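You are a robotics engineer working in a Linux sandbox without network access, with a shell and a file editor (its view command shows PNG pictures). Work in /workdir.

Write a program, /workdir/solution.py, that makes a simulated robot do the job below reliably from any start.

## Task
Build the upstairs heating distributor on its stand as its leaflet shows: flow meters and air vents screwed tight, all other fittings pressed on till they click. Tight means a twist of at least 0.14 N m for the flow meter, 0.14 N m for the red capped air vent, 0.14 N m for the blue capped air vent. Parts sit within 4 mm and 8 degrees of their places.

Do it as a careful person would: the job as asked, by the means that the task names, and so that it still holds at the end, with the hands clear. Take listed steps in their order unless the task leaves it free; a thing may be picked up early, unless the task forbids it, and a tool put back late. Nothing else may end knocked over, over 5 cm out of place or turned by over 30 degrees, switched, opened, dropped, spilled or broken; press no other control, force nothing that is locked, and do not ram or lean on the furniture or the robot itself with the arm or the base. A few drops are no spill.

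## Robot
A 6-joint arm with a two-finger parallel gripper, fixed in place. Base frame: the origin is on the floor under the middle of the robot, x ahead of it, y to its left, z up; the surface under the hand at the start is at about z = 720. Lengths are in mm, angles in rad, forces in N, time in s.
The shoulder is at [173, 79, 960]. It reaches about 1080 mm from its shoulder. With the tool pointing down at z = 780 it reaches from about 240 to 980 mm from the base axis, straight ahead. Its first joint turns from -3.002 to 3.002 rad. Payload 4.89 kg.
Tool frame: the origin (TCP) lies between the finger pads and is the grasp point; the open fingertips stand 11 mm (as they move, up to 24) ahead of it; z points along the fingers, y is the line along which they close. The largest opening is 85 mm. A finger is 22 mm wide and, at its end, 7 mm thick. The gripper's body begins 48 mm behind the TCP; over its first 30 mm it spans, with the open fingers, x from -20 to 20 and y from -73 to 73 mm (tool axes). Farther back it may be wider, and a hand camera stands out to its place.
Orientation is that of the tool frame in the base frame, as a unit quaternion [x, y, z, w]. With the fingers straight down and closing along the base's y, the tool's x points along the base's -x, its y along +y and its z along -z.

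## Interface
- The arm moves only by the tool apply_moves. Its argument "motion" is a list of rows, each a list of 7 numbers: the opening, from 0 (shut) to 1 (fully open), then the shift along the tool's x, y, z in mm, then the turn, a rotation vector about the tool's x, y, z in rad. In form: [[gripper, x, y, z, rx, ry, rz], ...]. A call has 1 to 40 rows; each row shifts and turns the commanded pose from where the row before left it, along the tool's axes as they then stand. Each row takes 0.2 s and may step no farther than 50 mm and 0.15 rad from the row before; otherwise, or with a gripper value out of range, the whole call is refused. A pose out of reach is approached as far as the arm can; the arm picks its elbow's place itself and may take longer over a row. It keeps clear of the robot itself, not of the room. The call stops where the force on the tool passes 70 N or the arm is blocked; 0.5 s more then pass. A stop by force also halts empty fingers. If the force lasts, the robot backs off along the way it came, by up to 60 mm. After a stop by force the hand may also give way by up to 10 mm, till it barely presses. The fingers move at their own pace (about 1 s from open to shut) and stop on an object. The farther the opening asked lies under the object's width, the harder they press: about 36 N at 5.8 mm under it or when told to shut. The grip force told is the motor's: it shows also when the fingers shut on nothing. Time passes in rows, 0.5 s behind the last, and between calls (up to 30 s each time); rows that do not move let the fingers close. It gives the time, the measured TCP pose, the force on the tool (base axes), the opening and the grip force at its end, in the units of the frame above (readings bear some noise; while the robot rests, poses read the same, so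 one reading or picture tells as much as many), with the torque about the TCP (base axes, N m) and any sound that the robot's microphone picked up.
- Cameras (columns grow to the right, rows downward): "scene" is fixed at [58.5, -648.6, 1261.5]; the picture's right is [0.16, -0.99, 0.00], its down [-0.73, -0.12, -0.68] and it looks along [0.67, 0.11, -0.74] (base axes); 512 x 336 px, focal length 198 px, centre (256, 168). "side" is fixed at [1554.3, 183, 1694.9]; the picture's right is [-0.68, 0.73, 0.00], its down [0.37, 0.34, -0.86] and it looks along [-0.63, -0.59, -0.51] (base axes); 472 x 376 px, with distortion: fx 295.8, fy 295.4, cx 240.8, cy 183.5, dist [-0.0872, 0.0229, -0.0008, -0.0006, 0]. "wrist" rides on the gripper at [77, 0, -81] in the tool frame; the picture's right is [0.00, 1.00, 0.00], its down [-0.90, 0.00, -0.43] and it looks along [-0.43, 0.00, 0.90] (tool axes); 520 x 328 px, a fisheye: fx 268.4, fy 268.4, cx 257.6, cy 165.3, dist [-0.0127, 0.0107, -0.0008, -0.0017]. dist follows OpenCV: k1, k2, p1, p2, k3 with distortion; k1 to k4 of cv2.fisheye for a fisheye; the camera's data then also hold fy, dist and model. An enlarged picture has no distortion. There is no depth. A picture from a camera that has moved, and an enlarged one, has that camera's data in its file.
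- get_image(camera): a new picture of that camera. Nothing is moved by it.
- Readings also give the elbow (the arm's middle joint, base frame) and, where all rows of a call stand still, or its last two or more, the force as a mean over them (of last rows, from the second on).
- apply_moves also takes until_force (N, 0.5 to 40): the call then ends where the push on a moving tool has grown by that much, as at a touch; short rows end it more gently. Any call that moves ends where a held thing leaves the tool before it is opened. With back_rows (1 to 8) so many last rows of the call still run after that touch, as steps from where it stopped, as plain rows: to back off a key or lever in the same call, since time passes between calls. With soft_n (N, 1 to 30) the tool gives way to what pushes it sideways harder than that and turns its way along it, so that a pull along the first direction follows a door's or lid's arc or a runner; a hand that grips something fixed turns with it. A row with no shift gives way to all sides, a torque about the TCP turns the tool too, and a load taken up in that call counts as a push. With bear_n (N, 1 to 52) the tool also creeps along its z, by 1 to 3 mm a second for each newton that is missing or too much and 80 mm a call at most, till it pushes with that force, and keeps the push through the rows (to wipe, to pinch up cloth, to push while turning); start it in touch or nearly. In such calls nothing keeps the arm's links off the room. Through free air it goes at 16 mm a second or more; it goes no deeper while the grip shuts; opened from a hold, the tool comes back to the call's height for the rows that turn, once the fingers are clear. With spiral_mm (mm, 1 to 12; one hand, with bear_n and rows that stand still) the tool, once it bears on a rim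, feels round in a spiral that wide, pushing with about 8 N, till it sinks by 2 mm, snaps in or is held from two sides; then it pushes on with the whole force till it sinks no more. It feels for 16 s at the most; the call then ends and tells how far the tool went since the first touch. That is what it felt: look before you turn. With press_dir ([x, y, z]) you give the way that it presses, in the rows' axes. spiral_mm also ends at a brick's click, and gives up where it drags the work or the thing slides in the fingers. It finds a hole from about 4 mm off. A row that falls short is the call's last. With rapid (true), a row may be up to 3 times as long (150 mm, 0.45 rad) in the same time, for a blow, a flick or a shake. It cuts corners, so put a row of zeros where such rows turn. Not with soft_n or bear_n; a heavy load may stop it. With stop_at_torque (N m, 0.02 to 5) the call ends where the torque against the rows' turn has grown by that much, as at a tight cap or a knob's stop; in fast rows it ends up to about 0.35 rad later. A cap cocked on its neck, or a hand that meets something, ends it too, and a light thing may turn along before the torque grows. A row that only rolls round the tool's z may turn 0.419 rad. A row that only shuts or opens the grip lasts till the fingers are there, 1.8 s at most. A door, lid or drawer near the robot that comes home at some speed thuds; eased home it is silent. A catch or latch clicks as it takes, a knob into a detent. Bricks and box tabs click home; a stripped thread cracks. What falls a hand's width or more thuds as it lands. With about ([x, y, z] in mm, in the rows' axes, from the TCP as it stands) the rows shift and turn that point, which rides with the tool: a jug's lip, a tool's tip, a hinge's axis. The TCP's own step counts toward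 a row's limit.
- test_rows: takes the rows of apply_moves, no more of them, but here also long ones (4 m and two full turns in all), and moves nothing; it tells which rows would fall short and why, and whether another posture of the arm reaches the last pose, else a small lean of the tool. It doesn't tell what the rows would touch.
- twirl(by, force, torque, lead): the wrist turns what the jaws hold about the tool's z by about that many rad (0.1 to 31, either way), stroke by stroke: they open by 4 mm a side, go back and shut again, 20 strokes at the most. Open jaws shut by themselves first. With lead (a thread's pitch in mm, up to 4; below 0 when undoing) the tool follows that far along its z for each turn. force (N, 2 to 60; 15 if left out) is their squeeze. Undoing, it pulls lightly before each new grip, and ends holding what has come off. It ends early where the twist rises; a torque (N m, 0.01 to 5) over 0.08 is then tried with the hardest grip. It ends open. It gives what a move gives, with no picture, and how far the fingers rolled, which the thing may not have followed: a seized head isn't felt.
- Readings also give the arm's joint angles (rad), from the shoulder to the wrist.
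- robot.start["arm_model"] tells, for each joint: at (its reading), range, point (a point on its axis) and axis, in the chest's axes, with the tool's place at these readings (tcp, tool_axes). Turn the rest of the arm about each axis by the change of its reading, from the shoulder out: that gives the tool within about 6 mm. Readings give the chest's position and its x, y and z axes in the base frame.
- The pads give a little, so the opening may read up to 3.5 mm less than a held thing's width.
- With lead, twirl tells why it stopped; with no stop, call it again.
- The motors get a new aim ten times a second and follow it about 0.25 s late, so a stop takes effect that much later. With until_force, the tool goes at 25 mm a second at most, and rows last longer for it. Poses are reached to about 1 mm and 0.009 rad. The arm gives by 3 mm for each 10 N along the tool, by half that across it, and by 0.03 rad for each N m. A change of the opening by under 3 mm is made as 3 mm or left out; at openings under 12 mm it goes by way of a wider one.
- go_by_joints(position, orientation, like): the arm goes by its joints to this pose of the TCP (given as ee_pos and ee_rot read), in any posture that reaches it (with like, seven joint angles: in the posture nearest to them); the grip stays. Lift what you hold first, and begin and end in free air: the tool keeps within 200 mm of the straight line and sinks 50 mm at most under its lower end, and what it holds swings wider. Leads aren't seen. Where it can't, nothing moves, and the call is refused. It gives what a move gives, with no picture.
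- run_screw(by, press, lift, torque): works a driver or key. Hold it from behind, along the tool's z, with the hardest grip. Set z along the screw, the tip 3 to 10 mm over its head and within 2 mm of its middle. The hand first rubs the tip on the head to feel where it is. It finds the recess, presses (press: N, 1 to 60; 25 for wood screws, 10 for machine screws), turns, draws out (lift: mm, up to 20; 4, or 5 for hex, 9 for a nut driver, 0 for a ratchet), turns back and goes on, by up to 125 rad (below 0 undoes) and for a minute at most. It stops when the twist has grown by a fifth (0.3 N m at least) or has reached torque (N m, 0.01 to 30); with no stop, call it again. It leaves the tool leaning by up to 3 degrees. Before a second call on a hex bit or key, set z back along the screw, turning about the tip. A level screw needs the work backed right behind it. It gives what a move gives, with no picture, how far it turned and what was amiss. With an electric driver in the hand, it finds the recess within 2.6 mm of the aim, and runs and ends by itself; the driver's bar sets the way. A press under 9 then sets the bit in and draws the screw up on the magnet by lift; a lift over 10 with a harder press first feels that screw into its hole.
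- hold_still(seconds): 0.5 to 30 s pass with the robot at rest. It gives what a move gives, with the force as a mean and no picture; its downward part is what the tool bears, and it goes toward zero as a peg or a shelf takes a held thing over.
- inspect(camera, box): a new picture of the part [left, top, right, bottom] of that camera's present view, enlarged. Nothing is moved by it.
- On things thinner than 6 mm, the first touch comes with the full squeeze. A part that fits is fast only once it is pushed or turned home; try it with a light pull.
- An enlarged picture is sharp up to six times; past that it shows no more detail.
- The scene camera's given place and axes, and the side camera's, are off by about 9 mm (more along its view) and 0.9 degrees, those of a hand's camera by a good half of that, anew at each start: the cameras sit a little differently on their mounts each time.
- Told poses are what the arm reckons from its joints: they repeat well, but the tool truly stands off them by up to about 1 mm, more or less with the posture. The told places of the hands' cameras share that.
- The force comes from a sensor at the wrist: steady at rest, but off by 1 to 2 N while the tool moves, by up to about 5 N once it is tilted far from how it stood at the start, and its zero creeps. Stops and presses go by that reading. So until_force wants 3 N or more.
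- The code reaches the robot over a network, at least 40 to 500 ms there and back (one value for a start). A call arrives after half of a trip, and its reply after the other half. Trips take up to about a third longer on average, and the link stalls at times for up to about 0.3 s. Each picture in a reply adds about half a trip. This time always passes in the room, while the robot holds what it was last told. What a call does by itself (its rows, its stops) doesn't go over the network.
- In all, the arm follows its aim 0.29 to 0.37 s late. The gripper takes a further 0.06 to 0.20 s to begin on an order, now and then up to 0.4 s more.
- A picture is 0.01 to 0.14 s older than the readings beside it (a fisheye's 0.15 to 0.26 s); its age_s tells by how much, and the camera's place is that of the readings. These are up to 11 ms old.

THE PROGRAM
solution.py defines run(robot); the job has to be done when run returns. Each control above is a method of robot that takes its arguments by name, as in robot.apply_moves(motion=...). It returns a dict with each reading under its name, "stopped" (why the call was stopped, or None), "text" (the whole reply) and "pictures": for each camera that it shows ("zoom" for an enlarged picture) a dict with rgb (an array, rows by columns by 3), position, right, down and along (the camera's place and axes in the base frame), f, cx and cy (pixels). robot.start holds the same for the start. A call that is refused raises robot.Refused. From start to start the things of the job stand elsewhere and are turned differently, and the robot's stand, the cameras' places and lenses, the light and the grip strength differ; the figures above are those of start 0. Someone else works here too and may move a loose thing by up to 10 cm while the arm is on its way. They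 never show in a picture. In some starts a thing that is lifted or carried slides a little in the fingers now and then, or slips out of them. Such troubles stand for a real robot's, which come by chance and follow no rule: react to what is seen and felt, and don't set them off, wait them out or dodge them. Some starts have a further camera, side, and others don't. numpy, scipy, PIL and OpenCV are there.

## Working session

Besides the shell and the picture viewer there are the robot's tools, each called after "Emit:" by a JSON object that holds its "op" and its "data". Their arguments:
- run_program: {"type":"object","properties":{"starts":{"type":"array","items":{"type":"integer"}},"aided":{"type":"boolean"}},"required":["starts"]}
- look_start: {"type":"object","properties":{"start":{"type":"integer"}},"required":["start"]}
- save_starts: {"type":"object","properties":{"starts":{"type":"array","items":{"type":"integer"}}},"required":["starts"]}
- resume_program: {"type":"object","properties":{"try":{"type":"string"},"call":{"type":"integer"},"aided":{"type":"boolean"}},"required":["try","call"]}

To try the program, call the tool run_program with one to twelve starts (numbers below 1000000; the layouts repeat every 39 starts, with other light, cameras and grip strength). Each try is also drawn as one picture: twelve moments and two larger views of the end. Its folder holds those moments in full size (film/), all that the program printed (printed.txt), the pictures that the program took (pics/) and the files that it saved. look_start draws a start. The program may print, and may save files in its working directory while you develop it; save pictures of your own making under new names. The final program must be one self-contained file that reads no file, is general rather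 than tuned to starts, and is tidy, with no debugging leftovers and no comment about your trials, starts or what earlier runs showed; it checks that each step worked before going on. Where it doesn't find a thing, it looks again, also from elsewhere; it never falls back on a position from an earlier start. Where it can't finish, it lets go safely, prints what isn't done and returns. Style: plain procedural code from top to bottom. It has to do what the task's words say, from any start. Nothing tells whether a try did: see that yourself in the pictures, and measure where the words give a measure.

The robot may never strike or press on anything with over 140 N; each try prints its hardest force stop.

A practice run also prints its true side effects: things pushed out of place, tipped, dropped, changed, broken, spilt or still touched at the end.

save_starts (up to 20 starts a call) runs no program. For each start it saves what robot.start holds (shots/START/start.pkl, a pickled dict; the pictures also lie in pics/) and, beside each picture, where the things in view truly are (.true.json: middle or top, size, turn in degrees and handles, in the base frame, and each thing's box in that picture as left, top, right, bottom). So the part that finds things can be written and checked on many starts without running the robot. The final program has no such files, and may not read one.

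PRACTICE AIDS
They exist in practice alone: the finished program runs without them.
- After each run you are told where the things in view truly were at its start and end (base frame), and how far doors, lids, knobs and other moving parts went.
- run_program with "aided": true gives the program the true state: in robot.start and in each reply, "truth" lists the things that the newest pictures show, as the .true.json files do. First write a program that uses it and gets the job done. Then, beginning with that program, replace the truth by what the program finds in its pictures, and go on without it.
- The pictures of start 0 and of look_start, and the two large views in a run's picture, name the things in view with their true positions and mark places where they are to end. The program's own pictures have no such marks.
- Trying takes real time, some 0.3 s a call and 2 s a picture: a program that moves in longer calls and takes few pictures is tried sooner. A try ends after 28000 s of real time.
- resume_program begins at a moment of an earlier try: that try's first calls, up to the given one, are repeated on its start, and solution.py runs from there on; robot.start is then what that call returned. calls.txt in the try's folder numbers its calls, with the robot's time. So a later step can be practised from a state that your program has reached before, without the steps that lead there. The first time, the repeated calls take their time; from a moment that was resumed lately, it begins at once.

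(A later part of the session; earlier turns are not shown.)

View /workdir/view/a.png

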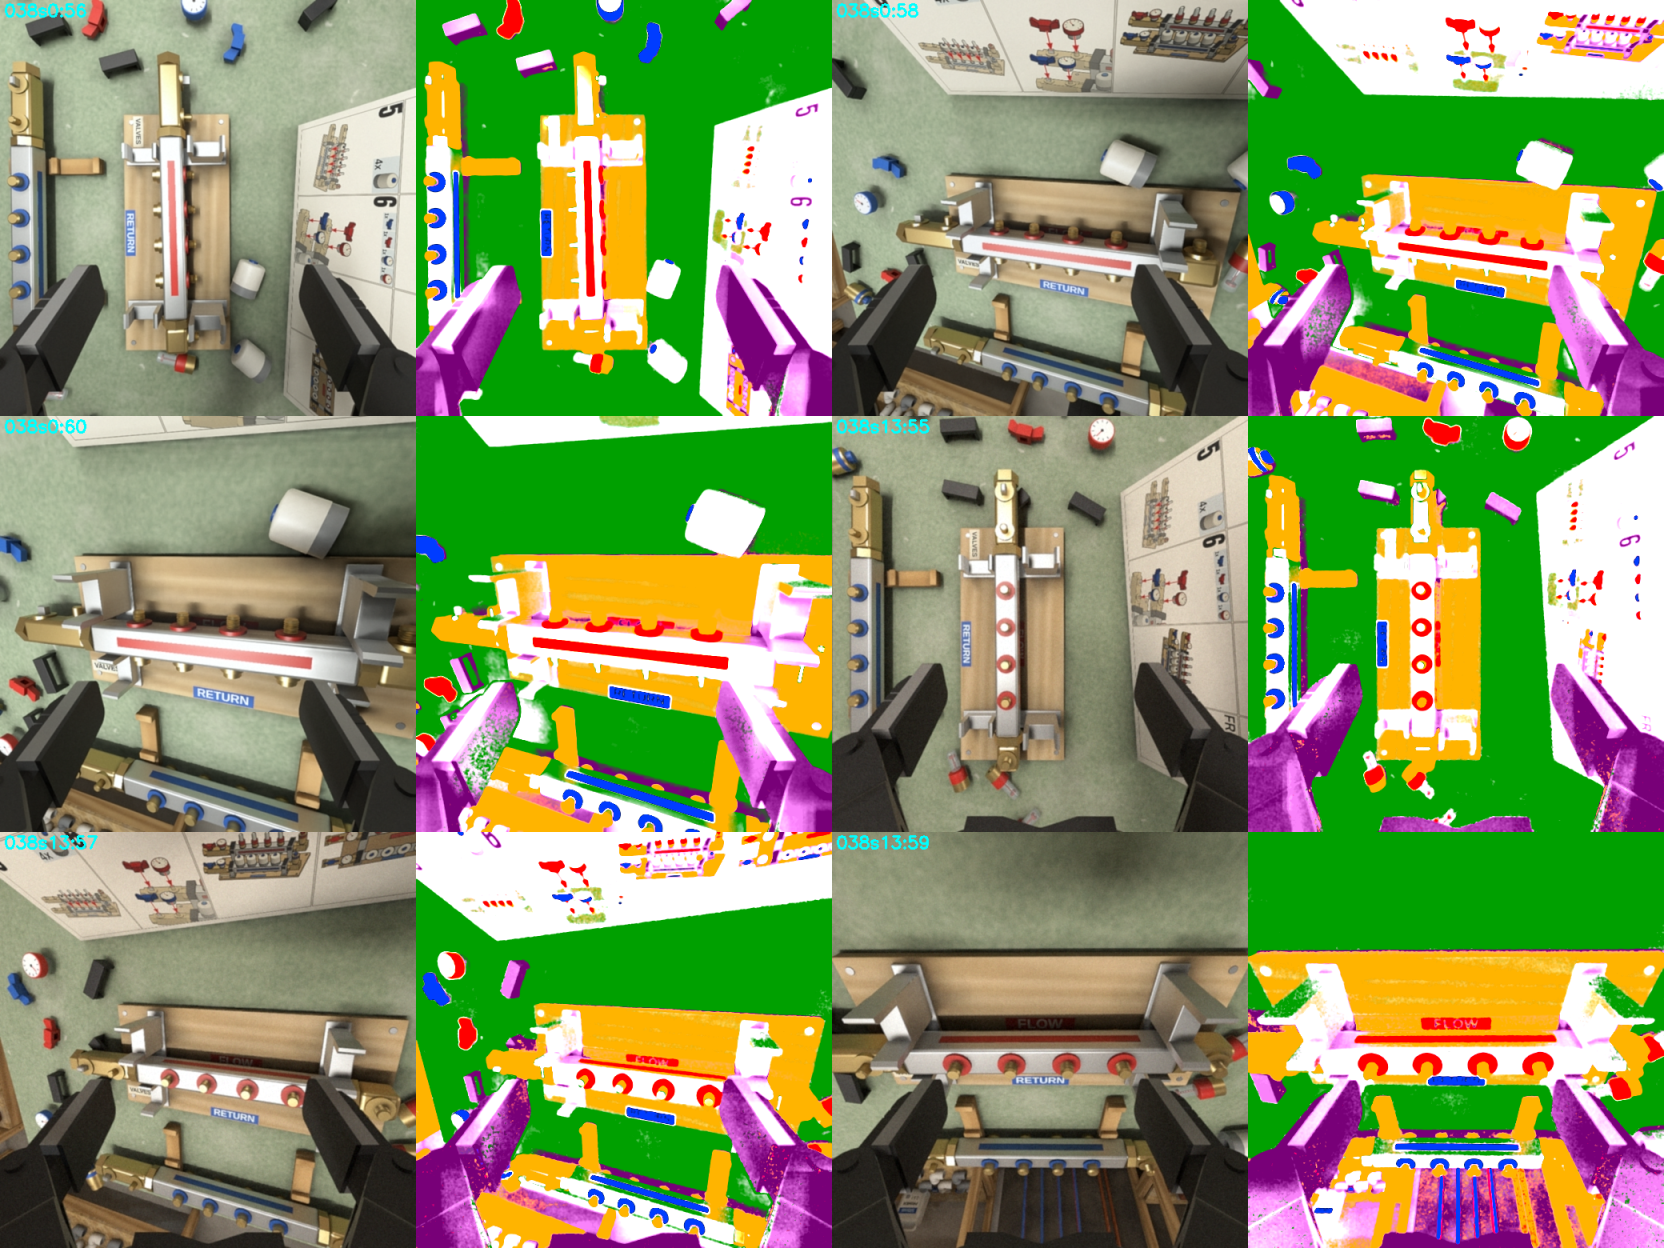

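```bash
cd /workdir && wc -l src/*.py && cat src/a_model.py src/b_space.py
```

```text
  243 src/a_model.py
  192 src/b_space.py
  500 src/c_vision.py
  156 src/d_motion.py
  275 src/e_plan.py
  154 src/f_find.py
  342 src/g_work.py
 1862 total
"""Builds the upstairs heating distributor on its stand, in the order of its leaflet.

The wrist camera surveys the table, finds the stand, the bars and the fittings and maps what stands in the way.
A fitting that lies on its side is first stood up on a free spot. It is then taken from above and pressed on
till it clicks, or screwed on till it is tight. What lies out of reach is raked in with the return bar, what is
hemmed in is pushed clear, and what is dropped or moved is looked for again.

Lengths are in mm; poses are 4 x 4 matrices in the base frame.
"""
import time
from itertools import combinations, product
from types import SimpleNamespace

import cv2
import numpy as np
from scipy.optimize import least_squares
from scipy.spatial.transform import Rotation

S = SimpleNamespace()       # the robot, its last readings and all that is known about the table
TOP = 720.                  # height of the table
UP = np.array([0., 0., 1.])
DEG = np.pi / 180
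inv = np.linalg.inv
norm = np.linalg.norm


# ---------------------------------------------------------------------------------------------- poses and shapes

def frame(x=0., y=0., z=0., yaw=0., pitch=0., roll=0.):
    """A pose, or an array of poses if the arguments are arrays."""
    x, y, z, yaw, pitch, roll = np.broadcast_arrays(x, y, z, yaw, pitch, roll)
    turns = Rotation.from_euler('ZYX', np.stack([yaw, pitch, roll], -1).reshape(-1, 3))
    pose = np.zeros(x.shape + (4, 4))
    pose[..., :3, :3] = turns.as_matrix().reshape(x.shape + (3, 3))
    pose[..., :, 3] = np.stack([x, y, z, np.ones(x.shape)], -1)
    return pose


def placed(pose, points):
    """Points given in a pose's own axes, brought into the axes that the pose is given in."""
    return np.asarray(points, float) @ np.swapaxes(pose[..., :3, :3], -1, -2) + pose[..., None, :3, 3]


def unit(vector):
    return vector / norm(vector, axis=-1, keepdims=True)


def ramp(value, low, high):
    return np.clip((value - low) / (high - low), 0, 1)


def turn_between(a, b):
    return Rotation.from_matrix(a[:3, :3].T @ b[:3, :3]).as_rotvec()


# A shape is a list of convex solids, each one given as its corners and its paint.
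GREEN, RED, BLUE, BRASS, WHITE, GREY, BLACK, ANY = range(8)


def block(xs, ys, zs, paint):
    return np.array(list(product(xs, ys, zs)), float), paint


def drum(radius, zs, paint, x=0.):
    rim = np.arange(24) * 15 * DEG
    return np.array([(x + radius * np.cos(a), radius * np.sin(a), z) for z in zs for a in rim]), paint


def rod(xs, radius, sides, turn):
    """A brass prism along a bar's axis."""
    rim = np.arange(sides) * 2 * np.pi / sides + turn
    return np.array([(x, radius * np.cos(a), 16 + radius * np.sin(a)) for x in xs for a in rim]), BRASS


def stand_shape():
    shape = [block((-180, 180), (-80, 80), (0, 12), BRASS),
             block((-35, 35), (4.75, 19.25), (12, 12.3), RED), block((-35, 35), (-78.25, -63.75), (12, 12.3), BLUE),
             block((-177, -133), (-66, -52), (12, 12.3), WHITE)]
    for side in (-1, 1):
        shape += [block((103 * side, 129 * side), (-75, 75), (12, 15), ANY),
                  block((105 * side, 125 * side), (-67.5, -22.5), (15, 57), ANY),
                  block((105 * side, 125 * side), (22.5, 67.5), (15, 89), ANY)]
    return shape


def bar_shape(paint, stud):
    """A bar. Its first eight solids are the rings and studs of its ports."""
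    shape = [drum(13, (32, 34), paint, x) for x in PORTS] + [drum(stud, (34, 46), BRASS, x) for x in PORTS]
    shape += [block((-125, 125), (-16, 16), (0, 32), ANY)]
    shape += [rod(xs, 17.3, 8, np.pi / 8) for xs in ((-242, -139), (139, 174))]
    shape += [rod(xs, 20.5, 6, 0) for xs in ((-139, -126), (126, 139))]
    return shape + [drum(6, (32, 46), BRASS, x) for x in (VENT_X, DIAL_X, HANDLE_X)]


def bar_as_seen(kind, pose):
    """A bar's shape. If it has rolled over, its outlets and the stripe on its upper side show too."""
    if abs(pose[2, 1]) < ROLLED:
        return SHAPES[kind]
    side, paint = np.sign(pose[2, 1]), SHAPES[kind][0][1]
    return (SHAPES[kind] + [drum(9, (-12, 0), BRASS, x) for x in PORTS]
            + [block((-92.5, 92.5), (16 * side, 16.3 * side), (10.5, 21.5), paint)])


def vent_shape(paint):
    return [drum(13, (0, 13.5), BRASS), drum(15, (13.5, 31), BRASS), drum(15, (31, 39), paint),
            drum(14.5, (39, 43), BRASS), drum(7.5, (43, 50), paint)]


def dial_shape(paint):
    return [drum(12, (0, 14), ANY), drum(18.75, (14, 27.5), paint), drum(17, (27.5, 28), WHITE)]


def handle_shape(paint):
    wing = ((11, 3), (27, 8.4), (27, 22.2), (22, 24), (11, 16))
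    wings = [(np.array([(x, y * side, z) for x in (-4.5, 4.5) for y, z in wing]), paint) for side in (-1, 1)]
    return [block((-9.5, 9.5), (-11, 11), (0, 16), paint)] + wings


# The stand's x runs from the valve ends to the vents, its y from the return bar to the flow bar. A bar's origin
# is under the middle of its tube. A fitting's origin is the middle of its foot, and its z is up once it is on;
# a dial's x runs along its needle.
PORTS, VENT_X, DIAL_X, HANDLE_X = (-75, -25, 25, 75), 157, -156, -210
ROLLED = .4                 # a bar whose y rises more steeply than this has rolled over
STAND = stand_shape()
SHAPES = {
    'flow bar': bar_shape(RED, 6.2),
    'return bar': bar_shape(BLUE, 7.5),
    'clip': [block((-10, 10), (-27.5, 27.5), (17, 23), BLACK), block((-10, 10), (-27.5, -23), (0, 17), BLACK),
             block((-10, 10), (23, 27.5), (0, 17), BLACK)],
    'red vent': vent_shape(RED),
    'blue vent': vent_shape(BLUE),
    'meter': [drum(12.5, (0, 13.5), BRASS), drum(13, (13.5, 30), RED), drum(7, (30, 58), ANY)],
    'actuator': [drum(19.5, (0, 13.5), GREY), drum(20, (13.5, 47), WHITE), drum(18, (47, 49), WHITE),
                 drum(6.5, (49, 51.5), BLUE), drum(19.5, (0, .2), WHITE), drum(8, (0, .1), ANY)],
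    'red handle': handle_shape(RED),
    'blue handle': handle_shape(BLUE),
    'red dial': dial_shape(RED),
    'blue dial': dial_shape(BLUE),
}
CORNERS = {kind: np.vstack([corners for corners, _ in shape]) for kind, shape in SHAPES.items()}
MIDDLE = {kind: (corners.min(0) + corners.max(0)) / 2 for kind, corners in CORNERS.items()}

# The leaflet's steps. Each seat is: what goes there, on which bar (or on the stand), and its pose there.
STEPS = [
    [('flow bar', None, frame(0, 45, 62)), ('return bar', None, frame(0, -45, 29.5))],
    [('clip', bar, frame(x, 0, 16.5)) for bar in ('return bar', 'flow bar') for x in (-114.3, 114.3)],
    [('blue vent', 'return bar', frame(VENT_X, 0, 34)), ('red vent', 'flow bar', frame(VENT_X, 0, 34))]
    + [('meter', 'flow bar', frame(x, 0, 34)) for x in PORTS],
    [('actuator', 'return bar', frame(x, 0, 34)) for x in PORTS],
    [('blue handle', 'return bar', frame(HANDLE_X, 0, 34, np.pi / 2)),
     ('red handle', 'flow bar', frame(HANDLE_X, 0, 34, np.pi / 2)),
     ('blue dial', 'return bar', frame(DIAL_X, 0, 34, 131 * DEG)),
     ('red dial', 'flow bar', frame(DIAL_X, 0, 34, 131 * DEG))],
]
SEATS = [seat for step in STEPS for seat in step]


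def family(kind):
    return kind.split()[-1]


def resting(kind, x, y, yaw, pitch, level=TOP):
    """The pose of a part that rests on a level with its middle over x, y, pitched about its own y."""
    pose = frame(yaw=yaw, pitch=pitch)
    pose[..., :3, 3] -= placed(pose, [MIDDLE[kind]])[..., 0, :]
    pose[..., 0, 3] += x
    pose[..., 1, 3] += y
    pose[..., 2, 3] += level - placed(pose, CORNERS[kind])[..., 2].min(-1)
    return pose


def levelled(pose):
    """The level pose at the same place whose x has the same heading."""
    return frame(*pose[:3, 3], np.arctan2(pose[1, 0], pose[0, 0]))


def middle(part):
    return placed(part.pose, [MIDDLE[part.kind]])[0]


def distance_out(points):
    """How far each point is from the arm's first axis."""
    return norm((points - SHOULDER)[..., :2], axis=-1)


def level_under(points):
    """The height of the table, or of the stand's board, under each point."""
    return TOP + 12 * (abs(placed(inv(S.stand), points)[..., :2]) < (180, 80)).all(-1)


def loose_parts():
    return [part for part in S.parts if not part.fitted and part.pose is not None]


def seat_pose(seat):
    """Where a seat is, by the measured pose of its bar once that lies on the stand."""
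    _, carrier, pose = seat
    for bar, (_, _, on_stand) in zip(S.parts, STEPS[0]):
        if bar.kind == carrier:
            return (bar.pose if bar.fitted else S.stand @ on_stand) @ pose
    return S.stand @ pose


def is_filled(seat):
    return any(part.fitted and norm((part.pose - seat_pose(seat))[:3, 3]) < 10 for part in S.parts)


def solids_of(shape, pose):
    return [(placed(pose, corners), paint) for corners, paint in shape]


def top_of(solid):
    return solid[0][:, 2].max()


def known_solids(*but):
    """The stand and the parts whose places are known, but for some, in the base frame."""
    solids = solids_of(STAND, S.stand)
    for part in S.parts:
        if part.pose is not None and not any(part is other for other in (S.held, *but)):
            solids += solids_of(SHAPES[part.kind], part.pose)
    return solids


def planned_solids(seats):
    return [solid for seat in seats for solid in solids_of(SHAPES[seat[0]], seat_pose(seat))]


def finger_reach(width):
    """How far the fingertips stand ahead of the TCP at an opening."""
    return np.sqrt(57.5 ** 2 - (width / 2 - 5.5) ** 2) - 33


def hand_shape(width):
    """What the wrist camera sees of the hand, in the tool's axes."""
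    tip, pad = finger_reach(width), width / 2
    shape = [block((-21, 21), (-38, 38), (-62, -48), ANY), drum(39, (-100, -60), ANY)]
    for side in (-1, 1):
        shape += [block((-11.5, 11.5), (side * pad, side * (pad + 9)), (tip - 38, tip), ANY),
                  block((-14, 14), (side * pad, side * (pad + 33)), (tip - 60, tip - 36), ANY),
                  (np.array([(x, side * y, z) for x in (-21, 21) for y, z in
                             ((pad, tip - 38), (pad + 15, tip - 40), (35, -64), (8, -64))]), ANY)]
    return shape


# ------------------------------------------------------------------------------------------- arm and free space

SHOULDER = np.array([60., 0., 960.])
UPPER_ARM, FOREARM, WRIST_ASIDE, WRIST_AHEAD, HAND = 425, 392, 134, 100, 242
DOWN = frame(pitch=np.pi)
LENS = frame(77, 0, -81.5, np.pi / 2, 0, -25.476 * DEG)     # the wrist camera in the tool's axes
CELL = 2.5
HEADINGS = (-1.83, 1.3)                                     # beyond these the arm meets the robot's own mast
LEVELS = np.r_[0:300:4, 300:420:10]
LEVEL_AT = np.searchsorted(LEVELS, np.arange(420), 'right') - 1


def posture_of(tool):
    """The arm's heading, the reach and rise of the forearm's end, and the wrist's pitch, tilt and roll."""
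    x, y, z = np.moveaxis(tool[..., :3, 3] - HAND * tool[..., :3, 2] - SHOULDER, -1, 0)
    reach = np.sqrt(np.maximum(x ** 2 + y ** 2 - WRIST_ASIDE ** 2, 1))
    heading = np.arctan2(y, x) - np.arctan2(WRIST_ASIDE, reach)
    turn = inv(frame(yaw=heading)) @ tool
    pitch, tilt = np.arctan2(-turn[..., 0, 2], -turn[..., 2, 2]), np.arcsin(turn[..., 1, 2].clip(-1, 1))
    roll = np.arctan2(turn[..., 1, 0], turn[..., 1, 1])
    reach, rise = reach - WRIST_AHEAD * np.cos(pitch), z + WRIST_AHEAD * np.sin(pitch)
    return np.stack([heading, reach, rise, pitch, tilt, roll], -1)


def tool_at(posture):
    heading, reach, rise, pitch, tilt, roll = np.moveaxis(posture, -1, 0)
    return (frame(*SHOULDER, heading) @ frame(reach, WRIST_ASIDE, rise, 0, pitch) @ frame(WRIST_AHEAD, roll=tilt)
            @ DOWN @ frame(z=HAND, yaw=roll))


def span_of(posture):
    return np.hypot(posture[..., 1], posture[..., 2])


def within_reach(posture):
    """Whether the arm can take a posture without meeting its own column, which is wider low down."""
    clear = posture[..., 1] > np.interp(posture[..., 2], (-120, 0, 150, 250), (400, 250, 250, 150))
    return (clear & (span_of(posture) < 813) & (abs(posture[..., 3:5]) < 68 * DEG).all(-1)
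            & (posture[..., 0] == posture[..., 0].clip(*HEADINGS)) & (abs(posture[..., 5]) < 2.95))


def arm_balls(posture):
    """Balls that cover the links from the upper arm to the wrist: their middles and radii."""
    heading, reach, rise = np.moveaxis(posture[..., :3], -1, 0)
    span = span_of(posture).clip(100, UPPER_ARM + FOREARM)
    slope = np.arctan2(rise, reach) + np.arccos((span ** 2 + UPPER_ARM ** 2 - FOREARM ** 2) / (2 * span * UPPER_ARM))
    elbow = UPPER_ARM * np.stack([np.cos(slope), 0 * slope, np.sin(slope)], -1)[..., None, :]
    wrist = np.stack([reach, 0 * reach, rise], -1)[..., None, :]
    aside, share = np.array([0, 1., 0]), np.linspace(0, 1, 13)[:, None]
    middles = [elbow * (.4 + .6 * share) + 138 * aside, elbow * share[11:] + 138 * aside, elbow + 70 * aside,
               elbow + 1.07 * (wrist - elbow) * share + 7 * aside, wrist + 170 * share[3::3] * aside]
    radii = np.repeat([58, 90, 70, 66, 50], [13, 2, 1, 13, 4])
    return placed(frame(*SHOULDER, heading), np.concatenate(middles, -2)), radii


def hand_balls(width):
    """Balls that cover the hand at an opening, in the tool's axes. The first eight are the fingertips' corners."""
    tip, pad = finger_reach(width), width / 2
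    finger = [(10.5, pad + y, tip - .5, 0) for y in (.5, 6.5)]
    finger += [(x, pad + 4, tip - z, 4) for x in (2.5, 7) for z in (4, 12, 20, 28)]
    finger += [(5, pad + 7, tip - 37, 9), (6, pad + 24, tip - 49, 10.5), (12, pad + 4, tip - 48, 9), (11, 12, -58, 10),
               (11, 30, -58, 10), (4, 49 + width / 12, -58, 16), (4, 46 + width / 12, -78, 16)]
    body = [(27 * np.cos(a), 27 * np.sin(a), -72, 13) for a in np.arange(8) * np.pi / 4]
    body += [(0, 0, -z, 42) for z in (102, 135, 170)] + [(0, 0, -205, 48), (0, 0, -HAND, 52), (0, 0, -280, 48)]
    body += [(85, 0, -88, 26), (55, 0, -97, 20), (-42, 0, -67, 15), (-42, 0, -93, 15)]
    return np.array([(x * i, y * j, z, r) for x, y, z, r in finger for i in (-1, 1) for j in (-1, 1)] + body)


def load_points(kind):
    """Points round a part, in its own axes."""
    low, high = CORNERS[kind].min(0), CORNERS[kind].max(0)
    return np.array(list(product(*[np.linspace(a, b, int((b - a) / 18) + 2) for a, b in zip(low, high)])))


def lay_grid():
    """Lays the maps' grid over the table, round the stand."""
    S.map_pose = S.stand @ frame(-650, -450)
    x, y = np.meshgrid(np.arange(0, 1400, CELL), np.arange(0, 950, CELL))
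    S.grid = placed(S.map_pose, np.dstack([x, y, 0 * x]))
    S.clutter, S.leaflets, S.heights = np.zeros(x.shape, np.float32), np.zeros(x.shape, np.float32), None


def on_map(points):
    return (points[..., :2] - S.map_pose[:2, 3]) @ S.map_pose[:2, :2] / CELL


def cells_of(points):
    """Row and column of the maps under each point."""
    cells = np.rint(on_map(points)).astype(int)
    return cells[..., 1].clip(0, S.grid.shape[0] - 1), cells[..., 0].clip(0, S.grid.shape[1] - 1)


def fill(image, points, value):
    hull = cv2.convexHull(np.round(np.clip(points, -9000, 9000) * 16).astype(np.int32))
    cv2.fillConvexPoly(image, hull, value, cv2.LINE_8, 4)


def height_map(solids):
    heights = np.zeros_like(S.clutter)
    for corners, _ in sorted(solids, key=top_of):
        fill(heights, on_map(corners), corners[:, 2].max() - TOP)
    return heights


def gap_to(mask):
    """Each cell's distance from a mask."""
    return CELL * cv2.distanceTransform((~mask).astype(np.uint8), cv2.DIST_L2, 5).clip(0, 400)


def map_room(*but, planned=()):
    """Works out, level by level, how far each point over the table is from all that stands on it, but some parts."""
    heights = np.max([S.clutter, S.leaflets, height_map([*known_solids(*but), *planned])], 0)
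    if np.array_equal(heights, S.heights):
        return
    S.heights, S.room = heights, np.zeros((len(LEVELS),) + heights.shape, np.uint8)
    aside, top = np.full(heights.shape, 999, np.float32), np.zeros_like(heights)
    for index, level in enumerate(LEVELS):
        beside = gap_to(heights > level)
        below = np.sqrt(aside ** 2 + (level - top).clip(0) ** 2)
        aside, top = np.where(beside <= below, beside, aside), np.where(beside <= below, level + np.float32(2), top)
        S.room[index] = np.minimum(2 * np.minimum(beside, below), 255)


def room_at(points):
    height = points[..., 2] - TOP
    room = S.room[(LEVEL_AT[height.clip(0, 419).astype(int)],) + cells_of(points)] / 2
    return np.maximum(room, height - S.heights.max())


def off_table(tools, width):
    """Whether the hand stays off the table at each pose; the fingertips may come closest."""
    hand = hand_balls(width)
    heights = placed(tools, hand[:, :3])[..., 2] - TOP - hand[:, 3]
    return (heights.min(-1) > 2.5) & (heights[..., 40:].min(-1) > 6)


def clearance(tools, width, load=None):
    """How far the arm, the hand and a load stay from all else at each pose; -99 where the arm can't be."""
    posture, hand = posture_of(tools), hand_balls(width)
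    links, radii = arm_balls(posture)
    middles = placed(tools, hand[:, :3])
    own_column = distance_out(middles) - hand[:, 3] - 230
    gaps = [room_at(links) - radii, links[..., 2] - TOP - radii - 10, own_column,
            room_at(middles) - hand[:, 3], (middles[..., 2] - TOP - hand[:, 3])[..., 40:]]
    if load is not None:
        gaps.append(room_at(placed(tools, load)))
    return np.where(within_reach(posture) & off_table(tools, width), np.concatenate(gaps, -1).min(-1), -99)


def shunned(tools):
    """For each pose, how many setbacks there were at about that place with the tool turned about like that."""
    return sum((norm((tools - pose)[:, :2, 3], axis=1) < 30) & (norm((tools - pose)[:, :3, :3], axis=(1, 2)) < .45)
               for pose in S.setbacks)


def in_steps(postures, shift, turn):
    """Tool poses along a chain of postures, in steps no longer than the given shift and turn."""
    poses = []
    for a, b in zip(postures, postures[1:]):
        probe = tool_at(np.linspace(a, b, 13))
        shifts = norm(np.diff(probe[:, :3, 3], axis=0), axis=1)
        turns = Rotation.from_matrix((inv(probe[:-1]) @ probe[1:])[:, :3, :3]).magnitude()
        count = int(12 * max(shifts.max() / shift, turns.max() / turn)) + 1
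        poses.append(tool_at(np.linspace(a, b, count + 1)[1:]))
    return np.concatenate(poses)


def route(start, goal, width, load):
    """The lowest chain of postures from one pose to another that keeps well clear of everything, or None."""
    ends = posture_of(np.array([start, goal]))
    best, chosen = -np.inf, None
    for lift in (None, 0, 30, 60, 100, 150, 210, 280, 360):
        chain = ends
        if lift is not None:
            raised = ends.copy()
            raised[:, 2] = min(ends[:, 2].max() + lift, 520)
            raised[:, 1] = np.minimum(raised[:, 1], np.sqrt(808 ** 2 - raised[:, 2] ** 2))
            chain = np.array([ends[0], *raised, ends[1]])
        poses = np.concatenate([[start], in_steps(chain, 12, .07)])
        gaps = clearance(poses, width, load)
        lowest = placed(poses, hand_balls(width)[:8, :3] if load is None else load)[..., 2].min(-1) - TOP
        gaps = np.minimum(gaps, lowest - 12)
        away = [norm(poses[:, :3, 3] - poses[end, :3, 3], axis=1) for end in (0, -1)]
        wanted = np.minimum(18, np.minimum(gaps[0] + away[0] / 5, gaps[-1] + away[1] / 5) - 3)
        least = np.clip(min(gaps[0], gaps[-1]) - 2, -3, 3)
        if (gaps - wanted).min() > best and (gaps > np.minimum(wanted, least)).all():
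            best, chosen = (gaps - wanted).min(), chain
        if best >= 0:
            break
    return chosen
```

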